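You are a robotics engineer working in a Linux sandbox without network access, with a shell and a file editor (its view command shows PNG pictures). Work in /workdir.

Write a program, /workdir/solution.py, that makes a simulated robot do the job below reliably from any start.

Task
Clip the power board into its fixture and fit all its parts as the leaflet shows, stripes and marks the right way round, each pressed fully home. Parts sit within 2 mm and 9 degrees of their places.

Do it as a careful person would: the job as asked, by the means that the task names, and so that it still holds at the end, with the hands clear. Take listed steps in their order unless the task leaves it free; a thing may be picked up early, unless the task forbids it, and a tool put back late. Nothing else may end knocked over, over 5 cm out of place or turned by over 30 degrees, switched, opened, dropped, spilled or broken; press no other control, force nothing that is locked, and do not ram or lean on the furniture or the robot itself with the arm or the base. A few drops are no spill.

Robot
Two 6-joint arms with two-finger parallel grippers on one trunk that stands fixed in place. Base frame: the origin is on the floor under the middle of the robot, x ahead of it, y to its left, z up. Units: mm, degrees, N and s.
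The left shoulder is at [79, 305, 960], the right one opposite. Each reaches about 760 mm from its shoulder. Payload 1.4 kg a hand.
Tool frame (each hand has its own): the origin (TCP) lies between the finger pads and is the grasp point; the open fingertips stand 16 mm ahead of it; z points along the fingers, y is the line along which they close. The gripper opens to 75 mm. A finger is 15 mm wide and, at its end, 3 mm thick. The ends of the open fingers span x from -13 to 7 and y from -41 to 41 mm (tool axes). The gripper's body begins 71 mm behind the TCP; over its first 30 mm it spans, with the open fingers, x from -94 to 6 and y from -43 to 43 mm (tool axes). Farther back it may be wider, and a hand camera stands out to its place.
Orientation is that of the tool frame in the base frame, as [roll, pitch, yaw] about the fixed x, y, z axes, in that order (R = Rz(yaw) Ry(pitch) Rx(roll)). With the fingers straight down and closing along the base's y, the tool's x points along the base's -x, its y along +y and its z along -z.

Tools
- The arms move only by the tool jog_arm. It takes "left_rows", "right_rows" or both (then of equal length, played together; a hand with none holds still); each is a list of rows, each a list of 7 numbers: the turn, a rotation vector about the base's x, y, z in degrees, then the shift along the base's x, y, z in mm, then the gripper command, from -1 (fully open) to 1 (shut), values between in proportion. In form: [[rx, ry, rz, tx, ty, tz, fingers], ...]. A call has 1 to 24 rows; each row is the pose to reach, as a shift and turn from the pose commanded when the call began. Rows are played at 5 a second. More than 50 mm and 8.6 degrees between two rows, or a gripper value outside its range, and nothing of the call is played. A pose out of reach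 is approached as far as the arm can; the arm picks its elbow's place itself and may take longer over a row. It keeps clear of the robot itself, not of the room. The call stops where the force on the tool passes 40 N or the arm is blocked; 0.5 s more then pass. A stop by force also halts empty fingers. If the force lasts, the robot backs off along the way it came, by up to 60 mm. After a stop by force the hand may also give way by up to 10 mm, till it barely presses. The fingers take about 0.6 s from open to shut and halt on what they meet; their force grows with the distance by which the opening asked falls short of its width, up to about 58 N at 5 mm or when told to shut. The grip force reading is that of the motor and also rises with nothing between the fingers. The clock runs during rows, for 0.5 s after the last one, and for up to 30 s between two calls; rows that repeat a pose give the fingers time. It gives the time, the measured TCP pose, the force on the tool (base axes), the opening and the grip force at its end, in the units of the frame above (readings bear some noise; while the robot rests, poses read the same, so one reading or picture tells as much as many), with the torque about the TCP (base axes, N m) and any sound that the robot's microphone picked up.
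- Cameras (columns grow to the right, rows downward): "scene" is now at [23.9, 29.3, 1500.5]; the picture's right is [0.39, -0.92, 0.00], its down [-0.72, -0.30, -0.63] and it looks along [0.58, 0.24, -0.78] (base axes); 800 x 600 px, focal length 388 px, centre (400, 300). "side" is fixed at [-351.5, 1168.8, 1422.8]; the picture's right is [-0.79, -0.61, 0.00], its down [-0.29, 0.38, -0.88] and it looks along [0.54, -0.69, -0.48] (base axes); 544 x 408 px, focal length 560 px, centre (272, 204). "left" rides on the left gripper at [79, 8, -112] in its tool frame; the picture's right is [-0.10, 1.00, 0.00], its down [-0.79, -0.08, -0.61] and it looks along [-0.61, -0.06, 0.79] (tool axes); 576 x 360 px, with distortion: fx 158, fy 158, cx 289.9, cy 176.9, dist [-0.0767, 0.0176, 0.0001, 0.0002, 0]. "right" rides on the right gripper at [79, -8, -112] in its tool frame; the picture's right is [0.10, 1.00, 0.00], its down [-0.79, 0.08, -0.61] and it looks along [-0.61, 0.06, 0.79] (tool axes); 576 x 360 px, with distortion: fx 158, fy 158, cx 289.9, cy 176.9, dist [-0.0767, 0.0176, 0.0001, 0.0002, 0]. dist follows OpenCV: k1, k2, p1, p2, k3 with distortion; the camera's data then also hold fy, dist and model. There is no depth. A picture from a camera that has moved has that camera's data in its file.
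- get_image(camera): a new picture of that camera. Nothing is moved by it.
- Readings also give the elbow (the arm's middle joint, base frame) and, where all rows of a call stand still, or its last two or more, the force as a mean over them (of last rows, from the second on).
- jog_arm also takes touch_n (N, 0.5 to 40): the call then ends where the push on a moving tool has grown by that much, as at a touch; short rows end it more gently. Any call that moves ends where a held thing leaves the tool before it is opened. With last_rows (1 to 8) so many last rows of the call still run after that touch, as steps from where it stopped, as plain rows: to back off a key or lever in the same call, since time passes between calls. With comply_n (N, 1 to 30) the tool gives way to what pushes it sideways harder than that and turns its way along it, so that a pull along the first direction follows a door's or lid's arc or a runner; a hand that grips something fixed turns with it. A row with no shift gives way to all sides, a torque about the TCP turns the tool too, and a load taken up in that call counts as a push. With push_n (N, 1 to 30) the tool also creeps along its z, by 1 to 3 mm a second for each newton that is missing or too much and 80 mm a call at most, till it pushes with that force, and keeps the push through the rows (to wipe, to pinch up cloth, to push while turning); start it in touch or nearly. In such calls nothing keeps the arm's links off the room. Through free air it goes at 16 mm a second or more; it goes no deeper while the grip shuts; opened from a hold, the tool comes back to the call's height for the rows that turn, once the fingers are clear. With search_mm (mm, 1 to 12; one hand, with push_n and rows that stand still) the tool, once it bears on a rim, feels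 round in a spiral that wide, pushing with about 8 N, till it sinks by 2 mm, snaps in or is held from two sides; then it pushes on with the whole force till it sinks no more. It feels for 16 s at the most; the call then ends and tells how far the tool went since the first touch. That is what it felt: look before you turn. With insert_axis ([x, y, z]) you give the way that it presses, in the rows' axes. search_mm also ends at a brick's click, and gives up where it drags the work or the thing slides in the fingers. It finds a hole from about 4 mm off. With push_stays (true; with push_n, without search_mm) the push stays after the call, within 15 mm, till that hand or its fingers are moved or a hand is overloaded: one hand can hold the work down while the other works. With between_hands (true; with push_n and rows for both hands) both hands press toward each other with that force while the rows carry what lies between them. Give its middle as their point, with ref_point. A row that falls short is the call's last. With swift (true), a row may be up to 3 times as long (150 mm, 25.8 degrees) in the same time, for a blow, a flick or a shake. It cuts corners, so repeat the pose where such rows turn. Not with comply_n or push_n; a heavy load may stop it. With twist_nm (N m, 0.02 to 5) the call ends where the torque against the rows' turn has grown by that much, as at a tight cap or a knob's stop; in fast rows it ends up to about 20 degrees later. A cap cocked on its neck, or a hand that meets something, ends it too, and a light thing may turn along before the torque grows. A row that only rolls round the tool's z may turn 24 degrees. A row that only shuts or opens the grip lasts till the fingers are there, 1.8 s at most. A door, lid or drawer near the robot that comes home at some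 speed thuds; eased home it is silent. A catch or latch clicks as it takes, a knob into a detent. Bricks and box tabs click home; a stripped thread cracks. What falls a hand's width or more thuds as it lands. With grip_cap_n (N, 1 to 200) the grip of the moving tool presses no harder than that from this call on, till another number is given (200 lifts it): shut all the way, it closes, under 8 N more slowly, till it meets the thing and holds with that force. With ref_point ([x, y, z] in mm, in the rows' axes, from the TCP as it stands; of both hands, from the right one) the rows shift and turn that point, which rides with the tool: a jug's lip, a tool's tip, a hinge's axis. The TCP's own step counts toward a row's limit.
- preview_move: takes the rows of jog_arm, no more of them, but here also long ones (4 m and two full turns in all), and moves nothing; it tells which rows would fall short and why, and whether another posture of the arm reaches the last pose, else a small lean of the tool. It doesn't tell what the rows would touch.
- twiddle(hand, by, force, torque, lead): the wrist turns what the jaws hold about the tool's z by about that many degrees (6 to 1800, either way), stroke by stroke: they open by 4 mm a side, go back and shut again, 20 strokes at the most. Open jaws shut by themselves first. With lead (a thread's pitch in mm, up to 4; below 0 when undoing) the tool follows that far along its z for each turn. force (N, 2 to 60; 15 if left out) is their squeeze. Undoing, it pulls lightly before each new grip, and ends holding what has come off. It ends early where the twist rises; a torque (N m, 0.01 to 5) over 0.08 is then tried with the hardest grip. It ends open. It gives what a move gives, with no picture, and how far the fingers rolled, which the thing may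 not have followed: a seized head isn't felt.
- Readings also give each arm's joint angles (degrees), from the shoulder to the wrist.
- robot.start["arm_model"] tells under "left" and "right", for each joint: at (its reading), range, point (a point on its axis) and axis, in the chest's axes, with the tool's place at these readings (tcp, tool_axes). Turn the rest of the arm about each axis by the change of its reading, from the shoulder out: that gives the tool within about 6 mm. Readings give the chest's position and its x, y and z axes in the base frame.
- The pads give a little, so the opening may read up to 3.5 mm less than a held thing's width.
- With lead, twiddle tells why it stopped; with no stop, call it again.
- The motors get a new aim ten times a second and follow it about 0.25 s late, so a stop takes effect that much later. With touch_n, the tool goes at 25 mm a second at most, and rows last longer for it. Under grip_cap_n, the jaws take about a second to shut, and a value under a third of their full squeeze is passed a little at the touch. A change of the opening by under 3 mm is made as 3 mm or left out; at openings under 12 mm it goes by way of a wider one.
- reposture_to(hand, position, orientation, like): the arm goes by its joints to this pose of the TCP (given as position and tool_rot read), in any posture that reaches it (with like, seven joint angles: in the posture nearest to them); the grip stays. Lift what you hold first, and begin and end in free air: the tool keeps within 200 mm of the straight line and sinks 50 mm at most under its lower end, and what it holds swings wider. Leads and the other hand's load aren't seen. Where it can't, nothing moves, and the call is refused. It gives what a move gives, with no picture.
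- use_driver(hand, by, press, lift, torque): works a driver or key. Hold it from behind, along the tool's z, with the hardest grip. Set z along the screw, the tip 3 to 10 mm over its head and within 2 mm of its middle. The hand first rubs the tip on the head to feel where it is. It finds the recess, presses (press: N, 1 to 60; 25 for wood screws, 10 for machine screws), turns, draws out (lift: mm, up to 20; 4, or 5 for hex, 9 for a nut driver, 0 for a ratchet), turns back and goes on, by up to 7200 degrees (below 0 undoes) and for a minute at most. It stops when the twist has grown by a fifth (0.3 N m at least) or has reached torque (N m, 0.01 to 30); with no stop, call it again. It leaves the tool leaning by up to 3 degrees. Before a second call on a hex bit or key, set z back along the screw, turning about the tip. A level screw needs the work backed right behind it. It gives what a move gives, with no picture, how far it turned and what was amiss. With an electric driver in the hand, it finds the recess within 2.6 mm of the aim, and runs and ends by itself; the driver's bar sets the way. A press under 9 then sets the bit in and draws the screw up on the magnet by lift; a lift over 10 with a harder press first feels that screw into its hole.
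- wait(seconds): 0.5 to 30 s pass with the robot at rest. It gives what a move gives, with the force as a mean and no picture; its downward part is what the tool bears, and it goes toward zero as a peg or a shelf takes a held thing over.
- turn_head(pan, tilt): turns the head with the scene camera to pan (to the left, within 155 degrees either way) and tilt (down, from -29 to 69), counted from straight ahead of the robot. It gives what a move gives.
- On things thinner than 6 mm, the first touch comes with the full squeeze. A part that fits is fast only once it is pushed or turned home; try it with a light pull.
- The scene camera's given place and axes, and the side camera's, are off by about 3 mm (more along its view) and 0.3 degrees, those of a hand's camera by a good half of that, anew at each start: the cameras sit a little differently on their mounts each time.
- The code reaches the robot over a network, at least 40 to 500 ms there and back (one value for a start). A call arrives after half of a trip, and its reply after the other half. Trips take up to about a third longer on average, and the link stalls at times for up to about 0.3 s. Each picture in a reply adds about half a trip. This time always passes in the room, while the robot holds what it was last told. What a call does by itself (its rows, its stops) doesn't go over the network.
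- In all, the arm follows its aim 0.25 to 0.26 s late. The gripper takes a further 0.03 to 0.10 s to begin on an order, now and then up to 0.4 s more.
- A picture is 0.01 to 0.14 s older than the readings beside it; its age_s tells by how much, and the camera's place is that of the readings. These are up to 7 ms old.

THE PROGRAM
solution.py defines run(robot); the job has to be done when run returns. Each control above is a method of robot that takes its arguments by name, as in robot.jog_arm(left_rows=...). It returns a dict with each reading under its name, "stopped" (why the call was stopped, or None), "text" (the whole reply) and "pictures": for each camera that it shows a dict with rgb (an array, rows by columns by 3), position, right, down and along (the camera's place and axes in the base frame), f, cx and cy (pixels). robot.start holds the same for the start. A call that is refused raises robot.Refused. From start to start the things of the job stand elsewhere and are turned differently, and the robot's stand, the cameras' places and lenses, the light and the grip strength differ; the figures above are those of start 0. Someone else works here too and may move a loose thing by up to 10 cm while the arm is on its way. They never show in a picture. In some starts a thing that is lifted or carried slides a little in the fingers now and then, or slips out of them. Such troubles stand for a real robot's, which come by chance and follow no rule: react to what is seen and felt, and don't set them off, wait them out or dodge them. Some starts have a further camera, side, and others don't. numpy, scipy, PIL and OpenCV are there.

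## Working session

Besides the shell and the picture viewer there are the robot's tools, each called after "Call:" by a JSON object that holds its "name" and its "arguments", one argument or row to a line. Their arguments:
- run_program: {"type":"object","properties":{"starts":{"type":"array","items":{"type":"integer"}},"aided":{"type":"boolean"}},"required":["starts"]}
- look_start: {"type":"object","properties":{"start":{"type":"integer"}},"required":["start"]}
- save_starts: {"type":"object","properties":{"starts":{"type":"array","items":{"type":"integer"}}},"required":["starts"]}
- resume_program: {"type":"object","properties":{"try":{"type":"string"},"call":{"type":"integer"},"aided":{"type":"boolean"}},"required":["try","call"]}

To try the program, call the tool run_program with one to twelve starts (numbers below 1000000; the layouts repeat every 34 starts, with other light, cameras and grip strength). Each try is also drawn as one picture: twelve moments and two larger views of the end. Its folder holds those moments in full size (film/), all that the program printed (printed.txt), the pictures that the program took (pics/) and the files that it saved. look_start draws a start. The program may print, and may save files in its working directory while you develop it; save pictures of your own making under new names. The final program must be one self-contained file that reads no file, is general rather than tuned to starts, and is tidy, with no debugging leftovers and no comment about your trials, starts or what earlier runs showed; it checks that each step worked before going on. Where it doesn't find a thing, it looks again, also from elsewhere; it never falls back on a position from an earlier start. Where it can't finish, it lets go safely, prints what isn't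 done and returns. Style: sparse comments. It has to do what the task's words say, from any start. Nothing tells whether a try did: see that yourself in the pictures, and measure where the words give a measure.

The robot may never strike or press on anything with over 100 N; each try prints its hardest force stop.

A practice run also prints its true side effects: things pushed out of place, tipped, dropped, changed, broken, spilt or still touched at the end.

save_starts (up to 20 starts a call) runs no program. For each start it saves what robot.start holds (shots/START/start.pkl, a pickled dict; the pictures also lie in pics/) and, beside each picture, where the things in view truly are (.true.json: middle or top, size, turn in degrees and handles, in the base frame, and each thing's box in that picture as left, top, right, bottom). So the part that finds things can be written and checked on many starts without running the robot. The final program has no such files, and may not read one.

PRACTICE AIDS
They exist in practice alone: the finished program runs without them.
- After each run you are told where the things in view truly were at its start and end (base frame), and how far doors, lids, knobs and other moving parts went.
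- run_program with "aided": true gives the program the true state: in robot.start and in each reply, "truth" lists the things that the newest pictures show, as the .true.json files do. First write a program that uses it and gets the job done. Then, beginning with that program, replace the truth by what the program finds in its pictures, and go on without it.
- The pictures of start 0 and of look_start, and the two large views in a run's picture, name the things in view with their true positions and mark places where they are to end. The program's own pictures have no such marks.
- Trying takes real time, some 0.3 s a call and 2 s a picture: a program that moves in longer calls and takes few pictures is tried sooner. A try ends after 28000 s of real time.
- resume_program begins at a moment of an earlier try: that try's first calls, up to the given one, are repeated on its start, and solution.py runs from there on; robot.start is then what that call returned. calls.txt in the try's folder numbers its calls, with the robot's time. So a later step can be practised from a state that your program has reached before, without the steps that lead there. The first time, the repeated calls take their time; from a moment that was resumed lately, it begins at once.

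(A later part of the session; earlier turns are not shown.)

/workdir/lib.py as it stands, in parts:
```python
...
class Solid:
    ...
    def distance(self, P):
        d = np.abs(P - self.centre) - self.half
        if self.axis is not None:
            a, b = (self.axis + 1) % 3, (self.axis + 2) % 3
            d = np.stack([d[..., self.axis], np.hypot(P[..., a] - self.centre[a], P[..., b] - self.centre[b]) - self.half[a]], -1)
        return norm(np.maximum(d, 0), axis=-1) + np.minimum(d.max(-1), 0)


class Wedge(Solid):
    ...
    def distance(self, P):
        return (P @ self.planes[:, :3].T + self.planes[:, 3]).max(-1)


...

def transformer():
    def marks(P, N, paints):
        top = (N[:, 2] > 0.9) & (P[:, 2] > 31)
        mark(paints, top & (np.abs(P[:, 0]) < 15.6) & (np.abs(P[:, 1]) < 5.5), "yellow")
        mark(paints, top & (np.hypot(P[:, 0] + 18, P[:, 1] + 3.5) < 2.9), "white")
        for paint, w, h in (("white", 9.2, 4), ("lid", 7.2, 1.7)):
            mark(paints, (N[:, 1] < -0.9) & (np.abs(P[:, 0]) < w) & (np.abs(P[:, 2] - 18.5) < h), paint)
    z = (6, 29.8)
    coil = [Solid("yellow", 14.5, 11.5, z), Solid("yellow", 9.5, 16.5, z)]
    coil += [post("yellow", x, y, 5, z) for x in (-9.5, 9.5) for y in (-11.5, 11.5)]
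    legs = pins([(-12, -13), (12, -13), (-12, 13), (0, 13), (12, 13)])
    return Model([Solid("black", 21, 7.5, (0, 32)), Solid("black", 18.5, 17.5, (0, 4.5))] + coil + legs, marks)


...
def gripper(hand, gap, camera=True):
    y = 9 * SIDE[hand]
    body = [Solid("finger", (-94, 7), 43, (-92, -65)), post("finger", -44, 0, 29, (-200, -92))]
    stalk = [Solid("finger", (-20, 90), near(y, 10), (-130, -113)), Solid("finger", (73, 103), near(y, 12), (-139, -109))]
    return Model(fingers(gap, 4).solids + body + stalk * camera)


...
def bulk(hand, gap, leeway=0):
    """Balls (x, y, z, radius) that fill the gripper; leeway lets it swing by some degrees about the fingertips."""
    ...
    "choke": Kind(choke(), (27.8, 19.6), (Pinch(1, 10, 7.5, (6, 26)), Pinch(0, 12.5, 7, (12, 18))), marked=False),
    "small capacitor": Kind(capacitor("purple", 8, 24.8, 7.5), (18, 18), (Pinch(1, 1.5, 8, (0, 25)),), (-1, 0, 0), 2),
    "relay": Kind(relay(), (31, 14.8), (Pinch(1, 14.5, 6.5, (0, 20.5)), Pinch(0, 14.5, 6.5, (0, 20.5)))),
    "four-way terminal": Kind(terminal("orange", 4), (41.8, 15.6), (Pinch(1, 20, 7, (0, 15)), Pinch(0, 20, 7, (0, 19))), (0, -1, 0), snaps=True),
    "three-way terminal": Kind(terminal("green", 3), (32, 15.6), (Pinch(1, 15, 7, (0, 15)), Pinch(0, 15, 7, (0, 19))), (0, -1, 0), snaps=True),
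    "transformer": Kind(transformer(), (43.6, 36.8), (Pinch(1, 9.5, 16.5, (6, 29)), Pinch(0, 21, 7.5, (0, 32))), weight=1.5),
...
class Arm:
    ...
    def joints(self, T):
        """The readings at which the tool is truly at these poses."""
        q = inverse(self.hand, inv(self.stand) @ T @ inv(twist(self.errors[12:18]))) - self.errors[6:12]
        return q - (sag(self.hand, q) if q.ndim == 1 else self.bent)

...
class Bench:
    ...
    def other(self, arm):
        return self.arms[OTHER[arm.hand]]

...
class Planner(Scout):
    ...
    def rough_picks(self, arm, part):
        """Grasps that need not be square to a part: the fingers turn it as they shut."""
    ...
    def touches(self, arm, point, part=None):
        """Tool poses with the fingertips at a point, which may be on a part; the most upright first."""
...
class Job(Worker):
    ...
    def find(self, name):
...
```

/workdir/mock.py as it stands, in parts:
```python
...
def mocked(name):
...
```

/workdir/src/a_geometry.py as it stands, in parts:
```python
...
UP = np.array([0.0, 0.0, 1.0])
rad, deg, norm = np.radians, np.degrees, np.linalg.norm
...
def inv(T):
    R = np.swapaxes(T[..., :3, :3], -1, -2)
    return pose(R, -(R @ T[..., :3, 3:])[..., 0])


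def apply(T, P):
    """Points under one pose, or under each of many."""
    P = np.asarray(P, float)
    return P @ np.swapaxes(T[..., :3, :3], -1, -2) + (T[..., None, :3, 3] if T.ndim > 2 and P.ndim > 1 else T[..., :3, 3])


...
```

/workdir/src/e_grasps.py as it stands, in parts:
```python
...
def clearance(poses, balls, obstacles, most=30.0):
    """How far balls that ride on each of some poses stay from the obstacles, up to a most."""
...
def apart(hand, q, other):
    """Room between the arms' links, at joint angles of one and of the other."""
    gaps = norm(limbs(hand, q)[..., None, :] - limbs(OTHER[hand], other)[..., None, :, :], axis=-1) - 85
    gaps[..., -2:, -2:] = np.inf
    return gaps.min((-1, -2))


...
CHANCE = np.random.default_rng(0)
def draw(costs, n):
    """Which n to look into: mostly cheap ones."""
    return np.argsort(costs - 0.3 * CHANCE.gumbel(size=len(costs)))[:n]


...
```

View /workdir/v/a.png

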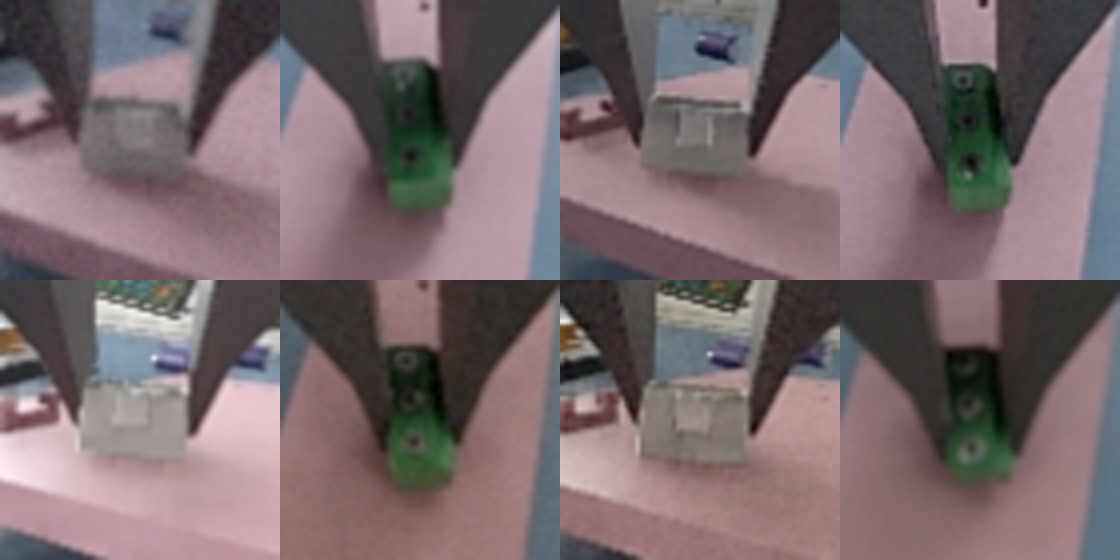

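```bash
cd /workdir; cat > t120.py <<'E'
from mock import *
for st,name in (('050_start160/state208','header'),('050_start160/state208','transformer'),('050_start160/state208','three-way terminal'),('050_start157/state394','small capacitor')):
    b=mocked(st);b.log=lambda *a:0
    p=b.find(name);p.T[2,3]=749;print('##',name,[apply(inv(T),p.T[:3,3]).round() for m,T in b.furniture[:2]])
    for arm in b.arms.values():
        h=b.other(arm);G=b.rough_picks(arm,p);t0=time.time()
        m,T=min(b.furniture[:2],key=lambda f:f[0].distance(apply(inv(f[1]),p.middle)))
        spots=apply(T,CHANCE.uniform(-1,1,(80,3))*(m.box.half-10)*(1,1,0)+11*UP);spots=spots[np.argsort(norm(spots-p.middle,axis=1))]
        ts=[b.touches(h,s) for s in spots];H=np.concatenate([t[CHANCE.permutation(len(t))[:6]] for t in ts]);d=norm(apply(H,TIP)-p.middle,axis=1)
        print(arm.hand,'picks',len(G),'touches',len(H),'nearest',d.min(initial=999).round(),round(time.time()-t0,1))
        if not len(G) or not len(H): continue
        qh=h.joints(H)
        for k in draw(G.cost,6):
            W=p.T@G.T[k];c=clearance(H,bulk(h.hand,10),[(gripper(arm.hand,int(G.width[k])),W)]);a=apart(h.hand,qh,arm.joints(W))
            print('  ',G.cost[k].round(1),G.width[k],W[:3,2],'near ok',[d[(c>x)&(a>x)].min(initial=999).round() for x in (4,10,15)],'hands only',d[c>15].min(initial=999).round())
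E
python t120.py; grep -n "def apart" -B2 -A3 src/e_grasps.py >/dev/null; sed -n '/^def limbs/,/^def /p' src/a_geometry.py
```

```text
## header [array([-29., -45.,   9.]), array([471., 149.,   9.])]
left picks 20 touches 444 nearest 19.0 12.6
   2.6 14 [ 0.4 -0.7 -0.6] near ok [np.float64(43.0), np.float64(62.0), np.float64(71.0)] hands only 71.0
   3.0 14 [ 0.4 -0.6 -0.6] near ok [np.float64(61.0), np.float64(69.0), np.float64(95.0)] hands only 95.0
   2.7 14 [ 0.4 -0.6 -0.6] near ok [np.float64(61.0), np.float64(69.0), np.float64(94.0)] hands only 94.0
   2.6 14 [ 0.4 -0.7 -0.6] near ok [np.float64(43.0), np.float64(62.0), np.float64(62.0)] hands only 62.0
   4.9 14 [ 0.3 -0.7 -0.6] near ok [np.float64(43.0), np.float64(61.0), np.float64(62.0)] hands only 62.0
   3.4 14 [ 0.4 -0.6 -0.6] near ok [np.float64(61.0), np.float64(71.0), np.float64(95.0)] hands only 95.0
right picks 400 touches 59 nearest 36.0 12.7
   0.7 24 [ 0.4  0.3 -0.9] near ok [np.float64(999.0), np.float64(999.0), np.float64(999.0)] hands only 999.0
   0.6 24 [ 0.3  0.3 -0.9] near ok [np.float64(999.0), np.float64(999.0), np.float64(999.0)] hands only 999.0
   0.6 24 [ 0.1  0.1 -1. ] near ok [np.float64(999.0), np.float64(999.0), np.float64(999.0)] hands only 999.0
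   0.7 24 [ 0.1  0.2 -1. ] near ok [np.float64(999.0), np.float64(999.0), np.float64(999.0)] hands only 999.0
   0.6 24 [ 0.2  0.2 -1. ] near ok [np.float64(999.0), np.float64(999.0), np.float64(999.0)] hands only 999.0
   0.6 24 [ 0.2  0.2 -1. ] near ok [np.float64(999.0), np.float64(999.0), np.float64(999.0)] hands only 999.0
## transformer [array([111.,  85.,   9.]), array([595., 295.,   9.])]
left picks 0 touches 432 nearest 51.0 12.9
right picks 200 touches 95 nearest 194.0 12.7
   0.3 33 [ 0.5 -0.5 -0.8] near ok [np.float64(194.0), np.float64(194.0), np.float64(195.0)] hands only 195.0
   0.9 42 [ 0.5  0.3 -0.8] near ok [np.float64(194.0), np.float64(194.0), np.float64(194.0)] hands only 194.0
   0.2 42 [ 0.5  0.5 -0.7] near ok [np.float64(194.0), np.float64(194.0), np.float64(194.0)] hands only 194.0
   0.3 42 [ 0.5  0.5 -0.7] near ok [np.float64(194.0), np.float64(194.0), np.float64(194.0)] hands only 194.0
   0.3 42 [ 0.6  0.6 -0.6] near ok [np.float64(194.0), np.float64(194.0), np.float64(194.0)] hands only 194.0
   0.3 42 [ 0.5  0.5 -0.7] near ok [np.float64(194.0), np.float64(194.0), np.float64(194.0)] hands only 194.0
## three-way terminal [array([-481., -137.,   10.]), array([35.,  2.,  9.])]
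left picks 200 touches 379 nearest 17.0 12.4
   0.4 14 [ 0.  -0.1 -1. ] near ok [np.float64(999.0), np.float64(999.0), np.float64(999.0)] hands only 999.0
   0.4 14 [-0.1  0.5 -0.9] near ok [np.float64(38.0), np.float64(63.0), np.float64(74.0)] hands only 74.0
   0.4 14 [-0.1  0.3 -0.9] near ok [np.float64(89.0), np.float64(110.0), np.float64(123.0)] hands only 123.0
   0.4 30 [-0.1 -0.  -1. ] near ok [np.float64(56.0), np.float64(70.0), np.float64(70.0)] hands only 70.0
   0.4 30 [ 0.2  0.1 -1. ] near ok [np.float64(70.0), np.float64(70.0), np.float64(999.0)] hands only 999.0
   0.4 30 [-0.2 -0.  -1. ] near ok [np.float64(56.0), np.float64(70.0), np.float64(70.0)] hands only 70.0
right picks 200 touches 441 nearest 19.0 13.5
   0.5 30 [ 0.6  0.2 -0.8] near ok [np.float64(96.0), np.float64(99.0), np.float64(103.0)] hands only 103.0
   0.5 30 [ 0.6  0.2 -0.8] near ok [np.float64(96.0), np.float64(99.0), np.float64(99.0)] hands only 99.0
   1.9 14 [ 0.2  0.8 -0.6] near ok [np.float64(27.0), np.float64(27.0), np.float64(71.0)] hands only 71.0
   0.5 14 [-0.2  0.7 -0.7] near ok [np.float64(48.0), np.float64(64.0), np.float64(71.0)] hands only 71.0
   0.5 30 [ 0.7  0.2 -0.7] near ok [np.float64(96.0), np.float64(96.0), np.float64(99.0)] hands only 99.0
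   0.5 14 [-0.2  0.8 -0.6] near ok [np.float64(29.0), np.float64(48.0), np.float64(48.0)] hands only 48.0
## small capacitor [array([-38.,  59.,   9.]), array([568., 149.,   9.])]
left picks 94 touches 441 nearest 20.0 12.2
   0.7 16 [ 0.7 -0.4 -0.5] near ok [np.float64(77.0), np.float64(77.0), np.float64(78.0)] hands only 78.0
   1.7 16 [ 0.8 -0.3 -0.5] near ok [np.float64(77.0), np.float64(78.0), np.float64(78.0)] hands only 78.0
   1.5 16 [ 0.8 -0.3 -0.6] near ok [np.float64(77.0), np.float64(78.0), np.float64(78.0)] hands only 78.0
   1.0 16 [ 0.6 -0.5 -0.6] near ok [np.float64(77.0), np.float64(77.0), np.float64(78.0)] hands only 78.0
   2.6 16 [ 0.6 -0.5 -0.6] near ok [np.float64(77.0), np.float64(77.0), np.float64(81.0)] hands only 81.0
   1.1 16 [ 0.6 -0.5 -0.6] near ok [np.float64(77.0), np.float64(77.0), np.float64(78.0)] hands only 78.0
right picks 200 touches 160 nearest 31.0 13.6
   0.4 16 [ 0.6 -0.1 -0.8] near ok [np.float64(126.0), np.float64(999.0), np.float64(999.0)] hands only 999.0
   0.4 16 [ 0.7  0.1 -0.7] near ok [np.float64(138.0), np.float64(138.0), np.float64(139.0)] hands only 139.0
   0.4 16 [ 0.5  0.1 -0.8] near ok [np.float64(138.0), np.float64(139.0), np.float64(139.0)] hands only 139.0
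   1.1 16 [ 0.7  0.4 -0.6] near ok [np.float64(84.0), np.float64(114.0), np.float64(138.0)] hands only 138.0
   0.4 16 [ 0.5  0.2 -0.8] near ok [np.float64(138.0), np.float64(138.0), np.float64(138.0)] hands only 138.0
   0.4 16 [ 0.6 -0.3 -0.8] near ok [np.float64(97.0), np.float64(104.0), np.float64(119.0)] hands only 119.0
def limbs(hand, q):
    """Middles of balls, about 50 mm in radius, that fill an arm from its upper half on; the last two are the hand."""
    frames = links(hand, q)
    spots = ([(0, 0, 110), (0, 0, 190)], [(0, 0, 0), (-55, 0, 60), (-60, 0, 120), (-60, 0, 180)], [(0, 0, 0)], [(0, 0, 0)],
             [(-44, 0, -90), (0, 0, -10)])
    return np.concatenate([apply(T, P) for T, P in zip(frames, spots)], -2)


def axes(hand, frames):
```

```bash
cd /workdir; sed -n 1,112p src/a_geometry.py; sed -n '/^def bulk/,/^def /p' src/b_models.py | head -30; cat mkdev.py
```

```text
"""Clips the power board into its fixture and fits its parts as the leaflet shows."""
import itertools
import math
from contextlib import suppress
from copy import copy
from dataclasses import dataclass, field, replace
from functools import cached_property, lru_cache, partial

import cv2
import numpy as np
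from scipy.linalg import block_diag
from scipy.ndimage import maximum_filter
from scipy.spatial import ConvexHull
from scipy.spatial.distance import cdist
from scipy.spatial.transform import Rotation

cv2.setNumThreads(1)

TABLE = 740.0
SIDE = {"left": 1, "right": -1}
OTHER = {"left": "right", "right": "left"}
UP = np.array([0.0, 0.0, 1.0])
rad, deg, norm = np.radians, np.degrees, np.linalg.norm


# ---------------------------------------------------------------- geometry

def about(axis, a):
    R, i, j = np.zeros(np.shape(a) + (3, 3)), (axis + 1) % 3, (axis + 2) % 3
    R[..., axis, axis], R[..., i, i], R[..., j, i] = 1, np.cos(a), np.sin(a)
    R[..., j, j], R[..., i, j] = R[..., i, i], -R[..., j, i]
    return R


rx, ry, rz = (partial(about, axis) for axis in range(3))


def pose(R=None, p=(0, 0, 0)):
    T = np.zeros(np.broadcast_shapes(np.shape(R)[:-2], np.shape(p)[:-1]) + (4, 4))
    T[..., :3, :3], T[..., :3, 3], T[..., 3, 3] = np.eye(3) if R is None else R, p, 1
    return T


def inv(T):
    R = np.swapaxes(T[..., :3, :3], -1, -2)
    return pose(R, -(R @ T[..., :3, 3:])[..., 0])


def apply(T, P):
    """Points under one pose, or under each of many."""
    P = np.asarray(P, float)
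    return P @ np.swapaxes(T[..., :3, :3], -1, -2) + (T[..., None, :3, 3] if T.ndim > 2 and P.ndim > 1 else T[..., :3, 3])


def shifted(T, d):
    return pose(T[..., :3, :3], T[..., :3, 3] + d)


def turned(T, R, centre):
    """A pose turned about a point."""
    return pose(R, centre - R @ centre) @ T


def rotvec(R):
    return cv2.Rodrigues(np.ascontiguousarray(R, float))[0].ravel()


def rotation(v):
    return cv2.Rodrigues(np.ascontiguousarray(v, float))[0]


def twist(v):
    return pose(rotation(v[3:]), v[:3])


def untwist(T):
    return np.r_[T[:3, 3], Rotation.from_matrix(T[:3, :3]).as_rotvec()]


def skew(p):
    return np.array([[0, -p[2], p[1]], [p[2], 0, -p[0]], [-p[1], p[0], 0]])


def adjoint(T):
    R = T[:3, :3]
    return np.block([[R, skew(T[:3, 3]) @ R], [np.zeros((3, 3)), R]])


def carried(cov, frame):
    return adjoint(frame) @ cov @ adjoint(frame).T


def spread(shift, turn, frame=np.eye(4)):
    """Covariance of a pose, from deviations (mm, degrees) in a frame that is given in the pose's own."""
    return carried(np.diag(np.r_[np.broadcast_to(shift, 3), rad(np.broadcast_to(turn, 3))] ** 2), frame)


def unit(v):
    return np.asarray(v, float) / np.maximum(norm(v, axis=-1, keepdims=True), 1e-9)


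def angle(A, B):
    return deg(np.arccos(np.clip(((A[..., :3, :3] * B[..., :3, :3]).sum((-1, -2)) - 1) / 2, -1, 1)))


def heading(T):
    return math.atan2(T[1, 0], T[0, 0])


def aim(yaw, lean, roll=0.0):
    """Tool orientation: its camera looks toward yaw, and the fingers lean that way from straight down."""
    return rz(rad(yaw)) @ rx(rad(roll)) @ ry(rad(180 - lean))
def bulk(hand, gap, leeway=0):
    """Balls (x, y, z, radius) that fill the gripper; leeway lets it swing by some degrees about the fingertips."""
    balls = []
    for z in (14.6, 11, 7, 2, -4, -11, -19, -28, -39, -54):
        slant, inner, outer = (np.interp(-z, [-f[0] for f in FINGER], [f[k] for f in FINGER]) for k in (1, 2, 3))
        r = (outer - inner) / 2
        for x in np.linspace(slant + r, EDGE - r, int((EDGE - slant) / (2.5 + 1.3 * r)) + 1):
            balls += [(x, s * (gap / 2 + inner + r), z, r + max(-0.04 * z, 0)) for s in (-1, 1)]
    balls += [(x, y, -78, 20) for x in (-81, -56, -31, -6) for y in (-30, -10, 10, 30)]
    balls += [(-44, 0, z, 34) for z in (-110, -140, -170)] + [(x, 9 * SIDE[hand], -122, 13) for x in (0, 20, 40, 60)]
    balls = np.array(balls + [(88, 9 * SIDE[hand], -124, 19)])
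    balls[:, 3] += rad(leeway) * np.hypot(balls[:, 0], balls[:, 2] - 16)
    return balls


class Pinch(Solid):
    """Two opposite faces to grip: those of a box across one axis."""

    def __init__(self, across, x, y, z):
        super().__init__("black", x, y, z)
        self.across = across


@dataclass(eq=False)
class Kind:
    """A sort of part: its outline on the board, its grips, its flattest side, and the axis that it is round about."""
    model: Model
    outline: tuple = (0, 0)
    pinches: tuple = ()
    down: tuple = (0, 0, -1)
import sys,time
wall=int(sys.argv[1]);args=sys.argv[2] if len(sys.argv)>2 else ''
open('/workdir/solution.py','w').write(f"import sys; sys.path.insert(0,'/workdir')\nfrom exp import *\nCAP[0]=5000;WALL[0]={int(time.time())+wall}\ndef run(robot): go(robot{args})\n")
```

```bash
cd /workdir && ls && wc -l src/*.py && cat src/i_work.py
```

```text
__pycache__
bad.pkl
build.py
cal.pkl
cr.py
crop.py
dabs.py
dbg.py
dev.py
devsol.py
dl.py
ds.py
e1.py
e2.py
e3.py
e4.py
e5.py
e6.py
e7.py
e8.py
e_.py
ed.py
ev.log
ev.pkl
ev.py
evs.py
exp.py
fits.py
full.py
geo.py
gv.py
kin.py
last.sh
lg.py
lib.py
lr.py
mem.log
mkdev.py
mock.py
mont.py
o1.txt
o2.txt
odd.pkl
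off.py
ortho.py
ov.py
p1.py
p2.py
p3.py
p4.py
p5.py
p6.py
pics
rot.py
runs
shots
sit.pkl
sm.py
solution.py
src
src_bak13
src_bak15
src_bak16
src_ctx10
st.py
start0
sv.py
t1.py
t10.py
t100.py
t101.py
t102.py
t103.py
t104.py
t105.py
t106.py
t107.py
t108.py
t109.py
t11.py
t110.py
t111.py
t112.py
t113.py
t114.py
t115.py
t116.py
t117.py
t118.py
t119.py
t12.py
t120.py
t121.py
t122.py
t123.py
t124.py
t125.py
t13.py
t14.py
t15.py
t16.py
t17.py
t18.py
t19.py
t2.py
t20.py
t21.py
t22.py
t23.py
t24.py
t25.py
t26.py
t27.py
t28.py
t3.py
t30.py
t31.py
t32.py
t33.py
t34.py
t4.py
t40.py
t41.py
t42.py
t43.py
t44.py
t45.py
t46.py
t47.py
t48.py
t49.py
t5.py
t50.py
t51.py
t52.py
t53.py
t54.py
t6.py
t60.py
t61.py
t62.py
t63.py
t64.py
t7.py
t70.py
t71.py
t72.py
t73.py
t74.py
t75.py
t76.py
t77.py
t78.py
t79.py
t8.py
t80.py
t81.py
t82.py
t83.py
t84.py
t85.py
t86.py
t87.py
t88.py
t89.py
t9.py
t90.py
t91.py
t92.py
t93.py
t94.py
t95.py
t96.py
t97.py
t98.py
tab.py
tl.py
tl2.py
tn.py
tune.py
v
vz.py
vz2.py
wt.py
   199 src/a_geometry.py
   466 src/b_models.py
   447 src/c_vision.py
   331 src/d_robot.py
   127 src/e_grasps.py
   348 src/f_cell.py
   338 src/g_find.py
   184 src/h_plan.py
   445 src/i_work.py
   322 src/j_job.py
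  3207 total


# ---------------------------------------------------------------- handling

def raised(T, height):
    """A tool pose lifted without taking a finger toward what lies between them."""
    return shifted(T, height * unit(UP - T[2, 1] * T[:3, 1]))


def squared(kind, T):
    """How a part comes to sit in the tool frame when the fingers shut on it, and its width there."""
    across = T[1, :3]
    axis = int(np.argmax(np.abs(across)))
    if kind.axis is None or axis == kind.axis:
        normal = np.sign(across[axis]) * np.eye(3)[axis]
    else:
        normal, axis = unit(across * (np.arange(3) != kind.axis)), 1
    face = next(face for face in (*kind.pinches, *kind.makeshift, kind.ends) if face.across == axis)
    T = turned(T, rotation(np.cross(T[:3, :3] @ normal, (0, 1, 0))), apply(T, face.centre))
    return shifted(T, (0, -apply(T, face.centre)[1], 0)), round(2 * face.half[axis])


class Hunt:
    """The search for the holes that a held thing goes into: it is dabbed down wherever they are likeliest to be.

    A spot is a shift along x and y and a turn, given as the way that it takes the pins."""

    def __init__(self, bench, part, base, seat, level, doubt):
        self.bench, self.arm, self.part, self.base, self.seat = bench, part.holder, part, base, seat
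        self.spin = part.kind.alike[np.argmin(angle(base.T @ seat @ part.kind.alike, part.world))]
        self.lever = max(max(map(norm, part.model.legs), default=90), 11)
        self.guesses = CHANCE.multivariate_normal(np.zeros(6), doubt, 600)[:, [0, 1, 5]] * (1, 1, self.lever) * CHANCE.choice((1, 1, 2), (600, 1))
        self.level, self.highest, self.landings, self.bias, self.spot = level, level + 2.2, np.zeros((0, 4)), np.zeros(3), None

    def over(self, *heights):
        turn = rz(self.spot[2] / self.lever)
        return [self.base.T @ self.seat @ pose(turn, (*self.spot[:2], self.level + z)) @ self.spin @ inv(self.part.T) for z in heights]

    def stance(self):
        """The thing's spot and height by the camera alone, as a load bends the arm more than it reads."""
        view, board = View(self.bench, self.arm), self.part is self.bench.board
        self.view = view
        off = inv(view.glance(self.base) @ self.seat) @ (view.glance(self.part) if board else self.part.world) @ inv(self.spin)
        return np.r_[off[:2, 3], heading(off) * self.lever, apply(off, BOARD_CORNERS * board)[:, 2].max()]

    def likeliest(self):
        """The best spot to try next; where it has dipped a little, the place was right and the turn wrong."""
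        close = np.exp(-cdist(self.guesses, self.landings[:, :3]) ** 2)
        above, z = np.exp(-cdist(self.guesses[:, :2], self.landings[:, :2]) ** 2), self.landings[:, 3]
        dipped = (z < self.level - 1) | (z < np.minimum(maximum_filter(z, 3), self.level) - 0.45) & (self.part.kind.axis == 2)
        odds = np.where(dipped, 0.15 + above - 0.7 * close, 1 - 0.6 * close - 0.3 * above).prod(1)
        return self.guesses[np.argmax(np.exp(-cdist(self.guesses, self.guesses) ** 2 / 1.5) @ odds)]

    def dab(self, push, spot=None):
        """Sets the thing down once; gives how far it sank."""
        rise = [] if self.spot is None else self.over(-2, -1, 0, 2, 4)
        self.spot = (self.likeliest() if spot is None else spot) - self.bias
        try:
            self.arm.settle(*self.over(6), 2, via=rise + self.over(6))
        except Trouble:
            self.arm.reset()
            self.arm.settle(*self.over(6), 2)
        self.arm.bear(push, apply(self.base.T @ self.seat, self.part.model.middle), *self.over(4, 2.5, 1, -0.5, -2))
        self.landings = np.r_[self.landings, [self.stance()]]
        self.bias += (self.landings[-1, :3] - self.spot - self.bias) / (min(len(self.landings), 4) + 0.4)
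        self.level = min(np.percentile(self.landings[:, 3], 70, method="higher"), self.highest)
        self.bench.dabbed(self.part, len(self.landings), self.spot, self.landings[-1], self.level)
        return self.level - self.landings[-1, 3]

    def leave(self):
        self.arm.glide(*self.over(-2, 0, 3, 6, 35), step=10)


class Worker(Planner):
    def look(self, arm, *things, least=0.4):
        view = View(self, arm)
        return all([view.observe(thing, least) for thing in things])

    def examine(self, view, part):
        """Finds a part that may have shifted, and which way round it is."""
        scale = 0.4 if part is self.board else 1
        if not part.holder:
            self.belief.blur(part, part.doubt((1.5, 1.5, 0.1), (0.3, 0.3, 3 * scale)))
        for least in (0.5, 0.6):
            if part.rivals:
                view.weigh(part)
            if view.observe(part, least):
                return True
            self.belief.blur(part, part.doubt((3, 0.05, 3), (1, 9 * scale, 1)) if part.holder else part.doubt((6, 6, 0.5), (2, 2, 10 * scale)))
        return False

    def check(self, part):
        """Looks at a loose part from new sides till it is clear how it lies; tells whether it came to that."""
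        arm, misses = self.nearer(part.middle), 0
        self.make_way(arm, part.middle)
        for _ in range(3):
            if not self.face(arm, part):
                break
            view, before = View(self, arm), part.T
            if self.examine(view, part):
                if not part.doubtful and angle(before, part.T) < 12:
                    return True
            elif part is self.board or not self.refind(view, part):
                misses += 1
                if misses > 1:
                    self.forget(part)
        return False

    def refind(self, view, part):
        found = self.classify(view.picture(part), part.middle, [part.name])
        for score, _, name, guesses in found:
            if name == part.name and score > 0.6 * found[0][0]:
                self.recognise(view, part, guesses)
                return True
        return False

    def meet(self, part, options, distance):
        """Brings a held part and the other hand together; gives the option that this came to."""
        giver, taker = part.holder, self.other(part.holder)
        for A, option in self.meetings(part, options, distance) if len(options) else []:
            goal = giver.joints(A)
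            if not self.passable(giver, goal) or self.room(giver, A[None]) < 20:
                self.park(taker)
            now, giver.q = giver.q, goal
            clear = self.passable(taker, taker.joints(back(part.world @ option.T[0], distance)))
            giver.q = now
            if clear:
                self.travel(giver, goal)
                self.travel(taker, back(part.world @ option.T[0], distance), min(option.width[0] + 15, 75) if distance else None)
                return option

    def gauge(self, part):
        """Shows a held part to the other hand's camera, to learn how it sits in the fingers."""
        arm, helper = part.holder, self.other(part.holder)
        self.belief.blur(part, part.doubt((1.5, 0, 1.5), (0.3, 4, 0.3)) + spread(0, 11 * (np.arange(3) == part.kind.axis)))
        for k in range(4):
            if not self.meet(part, self.showings(part), 0):
                self.park(helper)
                continue
            views, before = [View(self, helper), View(self, arm)], part.T
            for view in views:
                view.take_bearings()
            seen = all([self.examine(view, part) for view in views])
            part.gauged = views[1].in_hand(part, part.T).T
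            sure = not part.doubtful and self.belief.of(part)[5, 5] < rad(2) ** 2
            if seen and angle(before, part.T) < 8 and norm(before[:3, 3] - part.T[:3, 3]) < 4 and (sure or k > 1):
                return
        if part.gauged is None:
            part.gauged = View(self, arm).in_hand(part, part.T).T

    def unmoved(self, part, view):
        """Whether a part still sits in the fingers as it was gauged."""
        now, then = view.in_hand(part, part.gauged), view.in_hand(part, part.gauged, 0.04)
        a, b = (view.picture().project(apply(view.arm.tool @ T, part.model.hull)) for T in (now.T, part.gauged))
        moved = self.slid(norm(a - b, axis=1).mean()) > 1.8 + 0.7 * part.slides and now.gain > then.gain + 15
        if moved or max(now.match, then.match) < 0.3 - 0.15 * part.slides:
            part.gauged, part.slides = None, part.slides + 1
        return part.gauged is not None

    def slid(self, x):
        return x

    def seize(self, arm, part):
        arm.grip(0)
        T, width = squared(part.kind, inv(arm.tool) @ part.world)
        if not width - 4.5 - PIN * (abs(T[1, 2]) > 0.9) < arm.gap < width + 3:
            arm.grip(min(width + 14, 75))
            return False
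        giver, opening = part.holder, part.width + 12
        part.put(T, spread((1.2, 0.1, 1.2), (0.7, 3, 0.7), pose(T[:3, :3].T, apply(inv(T), TIP))), arm)
        part.width, part.merit, part.tried, part.proof = width, 1, [], UNPROVEN
        arm.clamped, arm.weight = arm.gap, part.kind.weight
        if giver:
            giver.grip(opening)
        return True

    def release(self, part, spare=12, rise=40):
        arm = part.holder
        part.put(part.world, spread(1, 20 / norm(part.model.box.half) + 0.5, pose(None, part.model.middle)))
        arm.grip(part.width + spare)
        arm.glide(raised(arm.tool, 12), raised(arm.tool, rise), step=10)

    def hold_plate(self, part):
        """Where a gripped part stands in the holes of a plate, holds that down with the other hand, and gives that hand."""
        helper = self.other(part.holder)
        for touch in self.footholds(helper, part):
            self.travel(helper, shifted(touch, 25 * UP), 10)
            helper.bear(14, None, *[shifted(touch, z * UP) for z in (15, 8, 4, 2, 0, -2)])
            return helper

    def pick(self, arm, part, grasp):
        G, twist = grasp.T[0], 1 - np.abs(grasp.T[0, :3, 1]).max() if part.kind.axis is None else 0
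        part.tried.append(G)
        self.make_way(arm, part.middle)
        self.travel(arm, raised(part.T @ G, 30), min(grasp.width[0] + 15 + 80 * twist, 75))
        view, before = View(self, arm), part.T
        seen, part.dazzling = self.examine(view, part) or view.in_place(part) or part.dazzling, False
        if not seen or norm(apply(before, part.model.middle) - part.middle) > 12 or angle(before, part.T) > 20:
            part.dazzling = self.check(part) and not seen and part.lies_at(before, 4, 6)
            return False
        arm.settle(raised(part.T @ G, 10), 2, 10)
        self.look(arm, part)
        arm.settle(part.T @ G, 1.2, 5)
        held, level = self.seize(arm, part), arm.tip[2]
        helper = held and self.hold_plate(part)
        arm.glide(raised(arm.tool, 10), shifted(arm.tool, 35 * UP), step=10)
        if not held:
            self.forget(part)
        if part is not self.board:
            part.unsettle()
            part.suspect(part.kind.flips, -50)
            for pull in (14, 20, 26, 32):
                if arm.tip[2] < level + 15:
                    arm.bear(-pull, part.middle)
                    arm.bear(0, part.middle)
        if helper:
            helper.bear(0)
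            helper.glide(shifted(helper.tool, 30 * UP), step=10)
        return True

    def shove(self, part):
        """Pushes a thing that can't be gripped where it lies a little way, with the shut fingers."""
        arm = self.nearer(part.middle)
        for way, touch in self.shoves(arm, part):
            self.make_way(arm, part.middle)
            self.travel(arm, shifted(touch, 30 * UP), 4)
            arm.settle(touch, 2)
            arm.glide(*[shifted(touch, d * way + z * UP) for d, z in ((30, 0), (24, 2), (24, 30))], step=5)
            part.put(shifted(part.T, 22 * way), part.doubt((8, 8, 3), (4, 4, 15)))
            part.unsettle()
            return self.check(part)
        self.forget(part, "can't be got at")

    def forget(self, part, why="is not where it was"):
        if part is self.board:
            self.board = None
        else:
            self.parts.remove(part)
            self.duds.append((part.name, part.middle))
        raise Trouble(f"the {part.name} {why}")

    def put_down(self, part, place):
        arm = part.holder
        self.make_way(arm, place[:3, 3])
        self.travel(arm, shifted(place, 25 * UP) @ inv(part.T))
        arm.glide(*[shifted(place, z * UP) @ inv(part.T) for z in (6, 3, 0, -2, -3.5)], step=8)
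        self.release(part)
        part.put(place, part.doubt((5, 5, 1), (4, 4, 8)))
        part.unsettle()
        self.examine(View(self, arm), part)
        self.check(part)

    def hand_over(self, part, options):
        """Passes a part to the other hand; tells whether there is a way to."""
        giver, taker = part.holder, self.other(part.holder)
        grasp = self.meet(part, options, 55)
        if not grasp:
            return False
        view = View(self, giver)
        view.take_bearings()
        if not self.unmoved(part, view):
            return True
        for distance in (25, 8, 0):
            view = View(self, taker)
            view.take_bearings()
            if not view.observe(part, 0.4) and distance > 20:
                part.gauged = None
                return True
            taker.settle(back(part.world @ grasp.T[0], distance), 1 + distance / 15, 5 + distance / 4)
        free = giver if self.seize(taker, part) else taker
        free.glide(back(free.tool, 15), back(free.tool, 55), step=10)
        if free is taker:
            raise Trouble(f"the {taker.hand} hand got no hold of the {part.name}")
        return True

    def dabbed(self, *a):
        pass

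    def press(self, arm, point, kind):
        """Bears down harder and harder till something snaps, short of the force at which the robot would back off."""
        start = arm.tool
        for push in [push for push in (8, 17, *range(23, 48 * kind.snaps, 4)) if push > arm.push]:
            if self.rig.snapped or not arm.bear(push, point, start) or norm(arm.force) > 33:
                break
            self.pressed(arm, push)
        arm.bear(0, point, shifted(start, min((arm.tool - start)[2, 3], 0) * UP))
        self.pressed(arm, 0)

    def pressed(self, *a):
        pass

    def lay_on(self, part, slot):
        """Sets the fuse down on its clips, again and again till it is midway between the holder's ends."""
        hunt = Hunt(self, part, self.board, slot.entry, 0, np.eye(6))
        for k in range(16):
            hunt.dab(1, np.zeros(3))
            if (np.abs(hunt.landings[-1, :2]) < np.array([0.35, 1.2]) + 0.04 * k).all():
                return True
        hunt.leave()
        return False

    def poke(self, arm, touch, point, kind):
        """Presses on a point with the fingertips."""
        arm.opening = 10
        arm.settle(shifted(touch, 9 * UP), 0.8)
        arm.glide(*[shifted(touch, z * UP) for z in (7, 5, 3, 1, -1)])
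        self.press(arm, point, kind)
        arm.glide(shifted(arm.tool, 15 * UP), step=10)
        arm.opening = 44
        arm.glide(shifted(arm.tool, 25 * UP), step=10)

    def snap_in(self, arm, part, slot, R):
        """Presses the fuse through its clips, if it lies right on them."""
        view = View(self, arm)
        view.observe(self.board)
        entry = self.board.T @ slot.entry
        part.put(entry, spread((2, 1, 2), 3))
        seen, off = view.observe(part, 0.4), (inv(entry) @ part.T)[:3, 3]
        self.dabbed(part, 99, off, off, seen)
        for depth in (3, 4) if not seen or (np.abs(off) < (1, 2.5, 9)).all() else ():
            if not self.rig.snapped:
                point = entry[:3, 3] - depth * UP
                self.poke(arm, pose(R, point - R @ (0.75, 0, 21)), point, part.kind)
        if not self.rig.snapped:
            raise Trouble("the fuse doesn't snap in")

    def tamp(self, arm, part):
        """Presses on a part's top."""
        point = apply(part.T, (*part.model.middle[:2], part.model.box.corners[:, 2].max()))
        for touch in self.touches(arm, point, part)[:1]:
            self.make_way(arm, point)
            self.travel(arm, shifted(touch, 20 * UP), 10)
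            self.look(arm, self.board)
            self.poke(arm, touch, point, part.kind)

    def feel_in(self, hunt, slot, toward):
        """Dabs till the pins drop in, and presses. The first dab goes wide, to learn how high the part stands on its pins."""
        arm, part, snaps = hunt.arm, hunt.part, hunt.part.kind.snaps
        push, presses = 12 if snaps else 7, 0
        hunt.dab(push, (-3.5 * np.sign(slot.place[0]), 0, 0))
        hunt.guesses += 0.6 * (hunt.level - PIN - 0.2) * toward * (hunt.level > 2.5)
        for k in range(15):
            if self.rig.snapped or k > 2 and hunt.level < 1.3 or k > 4 and hunt.level >= hunt.highest:
                break
            sunk = hunt.dab(push)
            if sunk > (0.9 - 0.15 * snaps if hunt.level > 1.3 else 3):
                if snaps or sunk < 3.8:
                    self.press(arm, part.middle, part.kind)
                    sunk, presses = hunt.level - hunt.stance()[3], presses + (snaps and sunk > 1.2)
                if sunk > 4.6 or self.unmoved(part, hunt.view) and sunk > 3.3 + snaps:
                    return True
                if part.gauged is None or arm.adrift or presses > 1:
                    break
        return False

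    def push_home(self, part, slot):
        """Finds the holes and presses the part in; lifts it clear again if that fails."""
        arm, home = part.holder, False
        toward = unit(apply(inv(self.board.T @ slot.seat), arm.eye) * (1, 1, 0))
        doubt = part.doubt((0.55, 0.45, 0.55), (0.7, 2, 0.7)) + spread(0, (0, 0, 4 * (part.kind.axis == 2)))
        doubt[:3, :3] += 0.4 * np.outer(toward, toward)
        hunt = Hunt(self, part, self.board, slot.seat, PIN, doubt)
        with suppress(Trouble):
            home = self.feel_in(hunt, slot, toward)
        if home or self.rig.snapped:
            arm.bear(0, part.middle)
            return True
        hunt.leave()
        return False

    def insert(self, part, slot):
        """Fits the part that a hand holds; tells whether it got to try."""
        arm, fuse = part.holder, part.name == "fuse"
        seat = slot.entry @ part.kind.alike[self.fitting(arm, part, self.board.T @ slot.entry, part.grasp)[1][0]]
        goal = self.board.T @ seat
        self.make_way(arm, goal[:3, 3])
        high = next(h for h in (14, 24, 34, 44, 54) if h > 50 or self.room(arm, (shifted(goal, h * UP) @ inv(part.T))[None], True)[0] > 8)
        self.travel(arm, shifted(goal, high * UP) @ inv(part.T))
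        view = View(self, arm)
        view.observe(self.board)
        if not self.unmoved(part, view):
            return False
        arm.settle(shifted(self.board.T @ seat, high * UP) @ inv(part.T), 1.5)
        self.rig.snapped = False
        if not (self.lay_on if fuse else self.push_home)(part, slot):
            part.gauged = None
            part.suspect(part.kind.flips, -5)
            raise Trouble(f"the {part.name} doesn't go in")
        R = arm.tool[:3, :3]
        self.release(part, 12 if fuse else 6)
        if fuse:
            self.snap_in(arm, part, slot, R)
        part.slot, part.rivals, part.credit = slot, [], 40
        part.put(self.board.T @ slot.seat, part.doubt(0.3, 0.5))
        for presser in (arm, self.other(arm)):
            if part.kind.snaps and not self.rig.snapped:
                self.tamp(arm := presser, part)
        part.proof = FELT if self.rig.snapped or not part.kind.snaps else UNPROVEN
        self.audit(arm, part)
        return True

    def sits(self, part, view):
        """Whether a picture shows a part down in its seat, level and the right way round; the more is known of it, the less is asked."""
        seat, picture, middle = self.board.T @ part.slot.seat, view.picture(part), part.model.middle
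        found = fit(picture, part.model, seat, part.doubt((0.7, 0.7, 3), (3, 3, 1)))
        self.note(view, part, found)
        off, eye, axis = inv(seat) @ found.T, apply(inv(seat), view.arm.eye), 0 if part.kind.axis == 0 else 2
        self.turned_round(off)
        way = apply(off, middle) - middle
        shift = norm(np.cross(way, unit(eye - middle))) if part.proof >= FELT else abs(way[2])
        most, tilt = (3, 15) if part.proof >= SEEN else (2.2, 7)
        if part.proof == SETTLED:
            return found.convincing(0.25)
        if not (found.convincing(0.4) or found.match > 0.7) or shift > most or off[axis, axis] < math.cos(rad(tilt)):
            return False
        right, wrong = (fit(picture, part.model, seat @ pose(rz(a)), spread(0.7, 1), (0.7, 0, 0)).gain for a in (0, math.pi))
        part.credit += (right - wrong) * part.kind.marked
        part.eyes.append(eye)
        part.proof = max(part.proof, SEEN)
        return part.credit > 0

    def fitted(self):
        return [part for part in self.parts if part.slot]

    def audit(self, arm, *parts):
        """Makes sure that some parts sit right, and the other fitted ones in sight; what doesn't counts as loose again."""
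        view = View(self, arm)
        if view.observe(self.board):
            parts += tuple(part for part in self.fitted() if part not in parts and view.shows(part))
        amiss = [part for part in parts if not self.sits(part, view)]
        for part in list(amiss):
            for looker in (arm, arm, self.other(arm), self.other(arm)):
                if part in amiss and self.face(looker, part):
                    view = View(self, looker)
                    view.observe(self.board)
                    amiss = [other for other in amiss if not ((other is part or view.shows(other)) and self.sits(other, view))]
        for part in amiss:
            part.slot = None
            part.put(part.T, part.doubt(3, 6))
            part.suspect(part.kind.flips, -10)
        if amiss:
            raise Trouble(f"the {amiss[0].name} doesn't sit right")

    def turned_round(self, *a):
        pass
```

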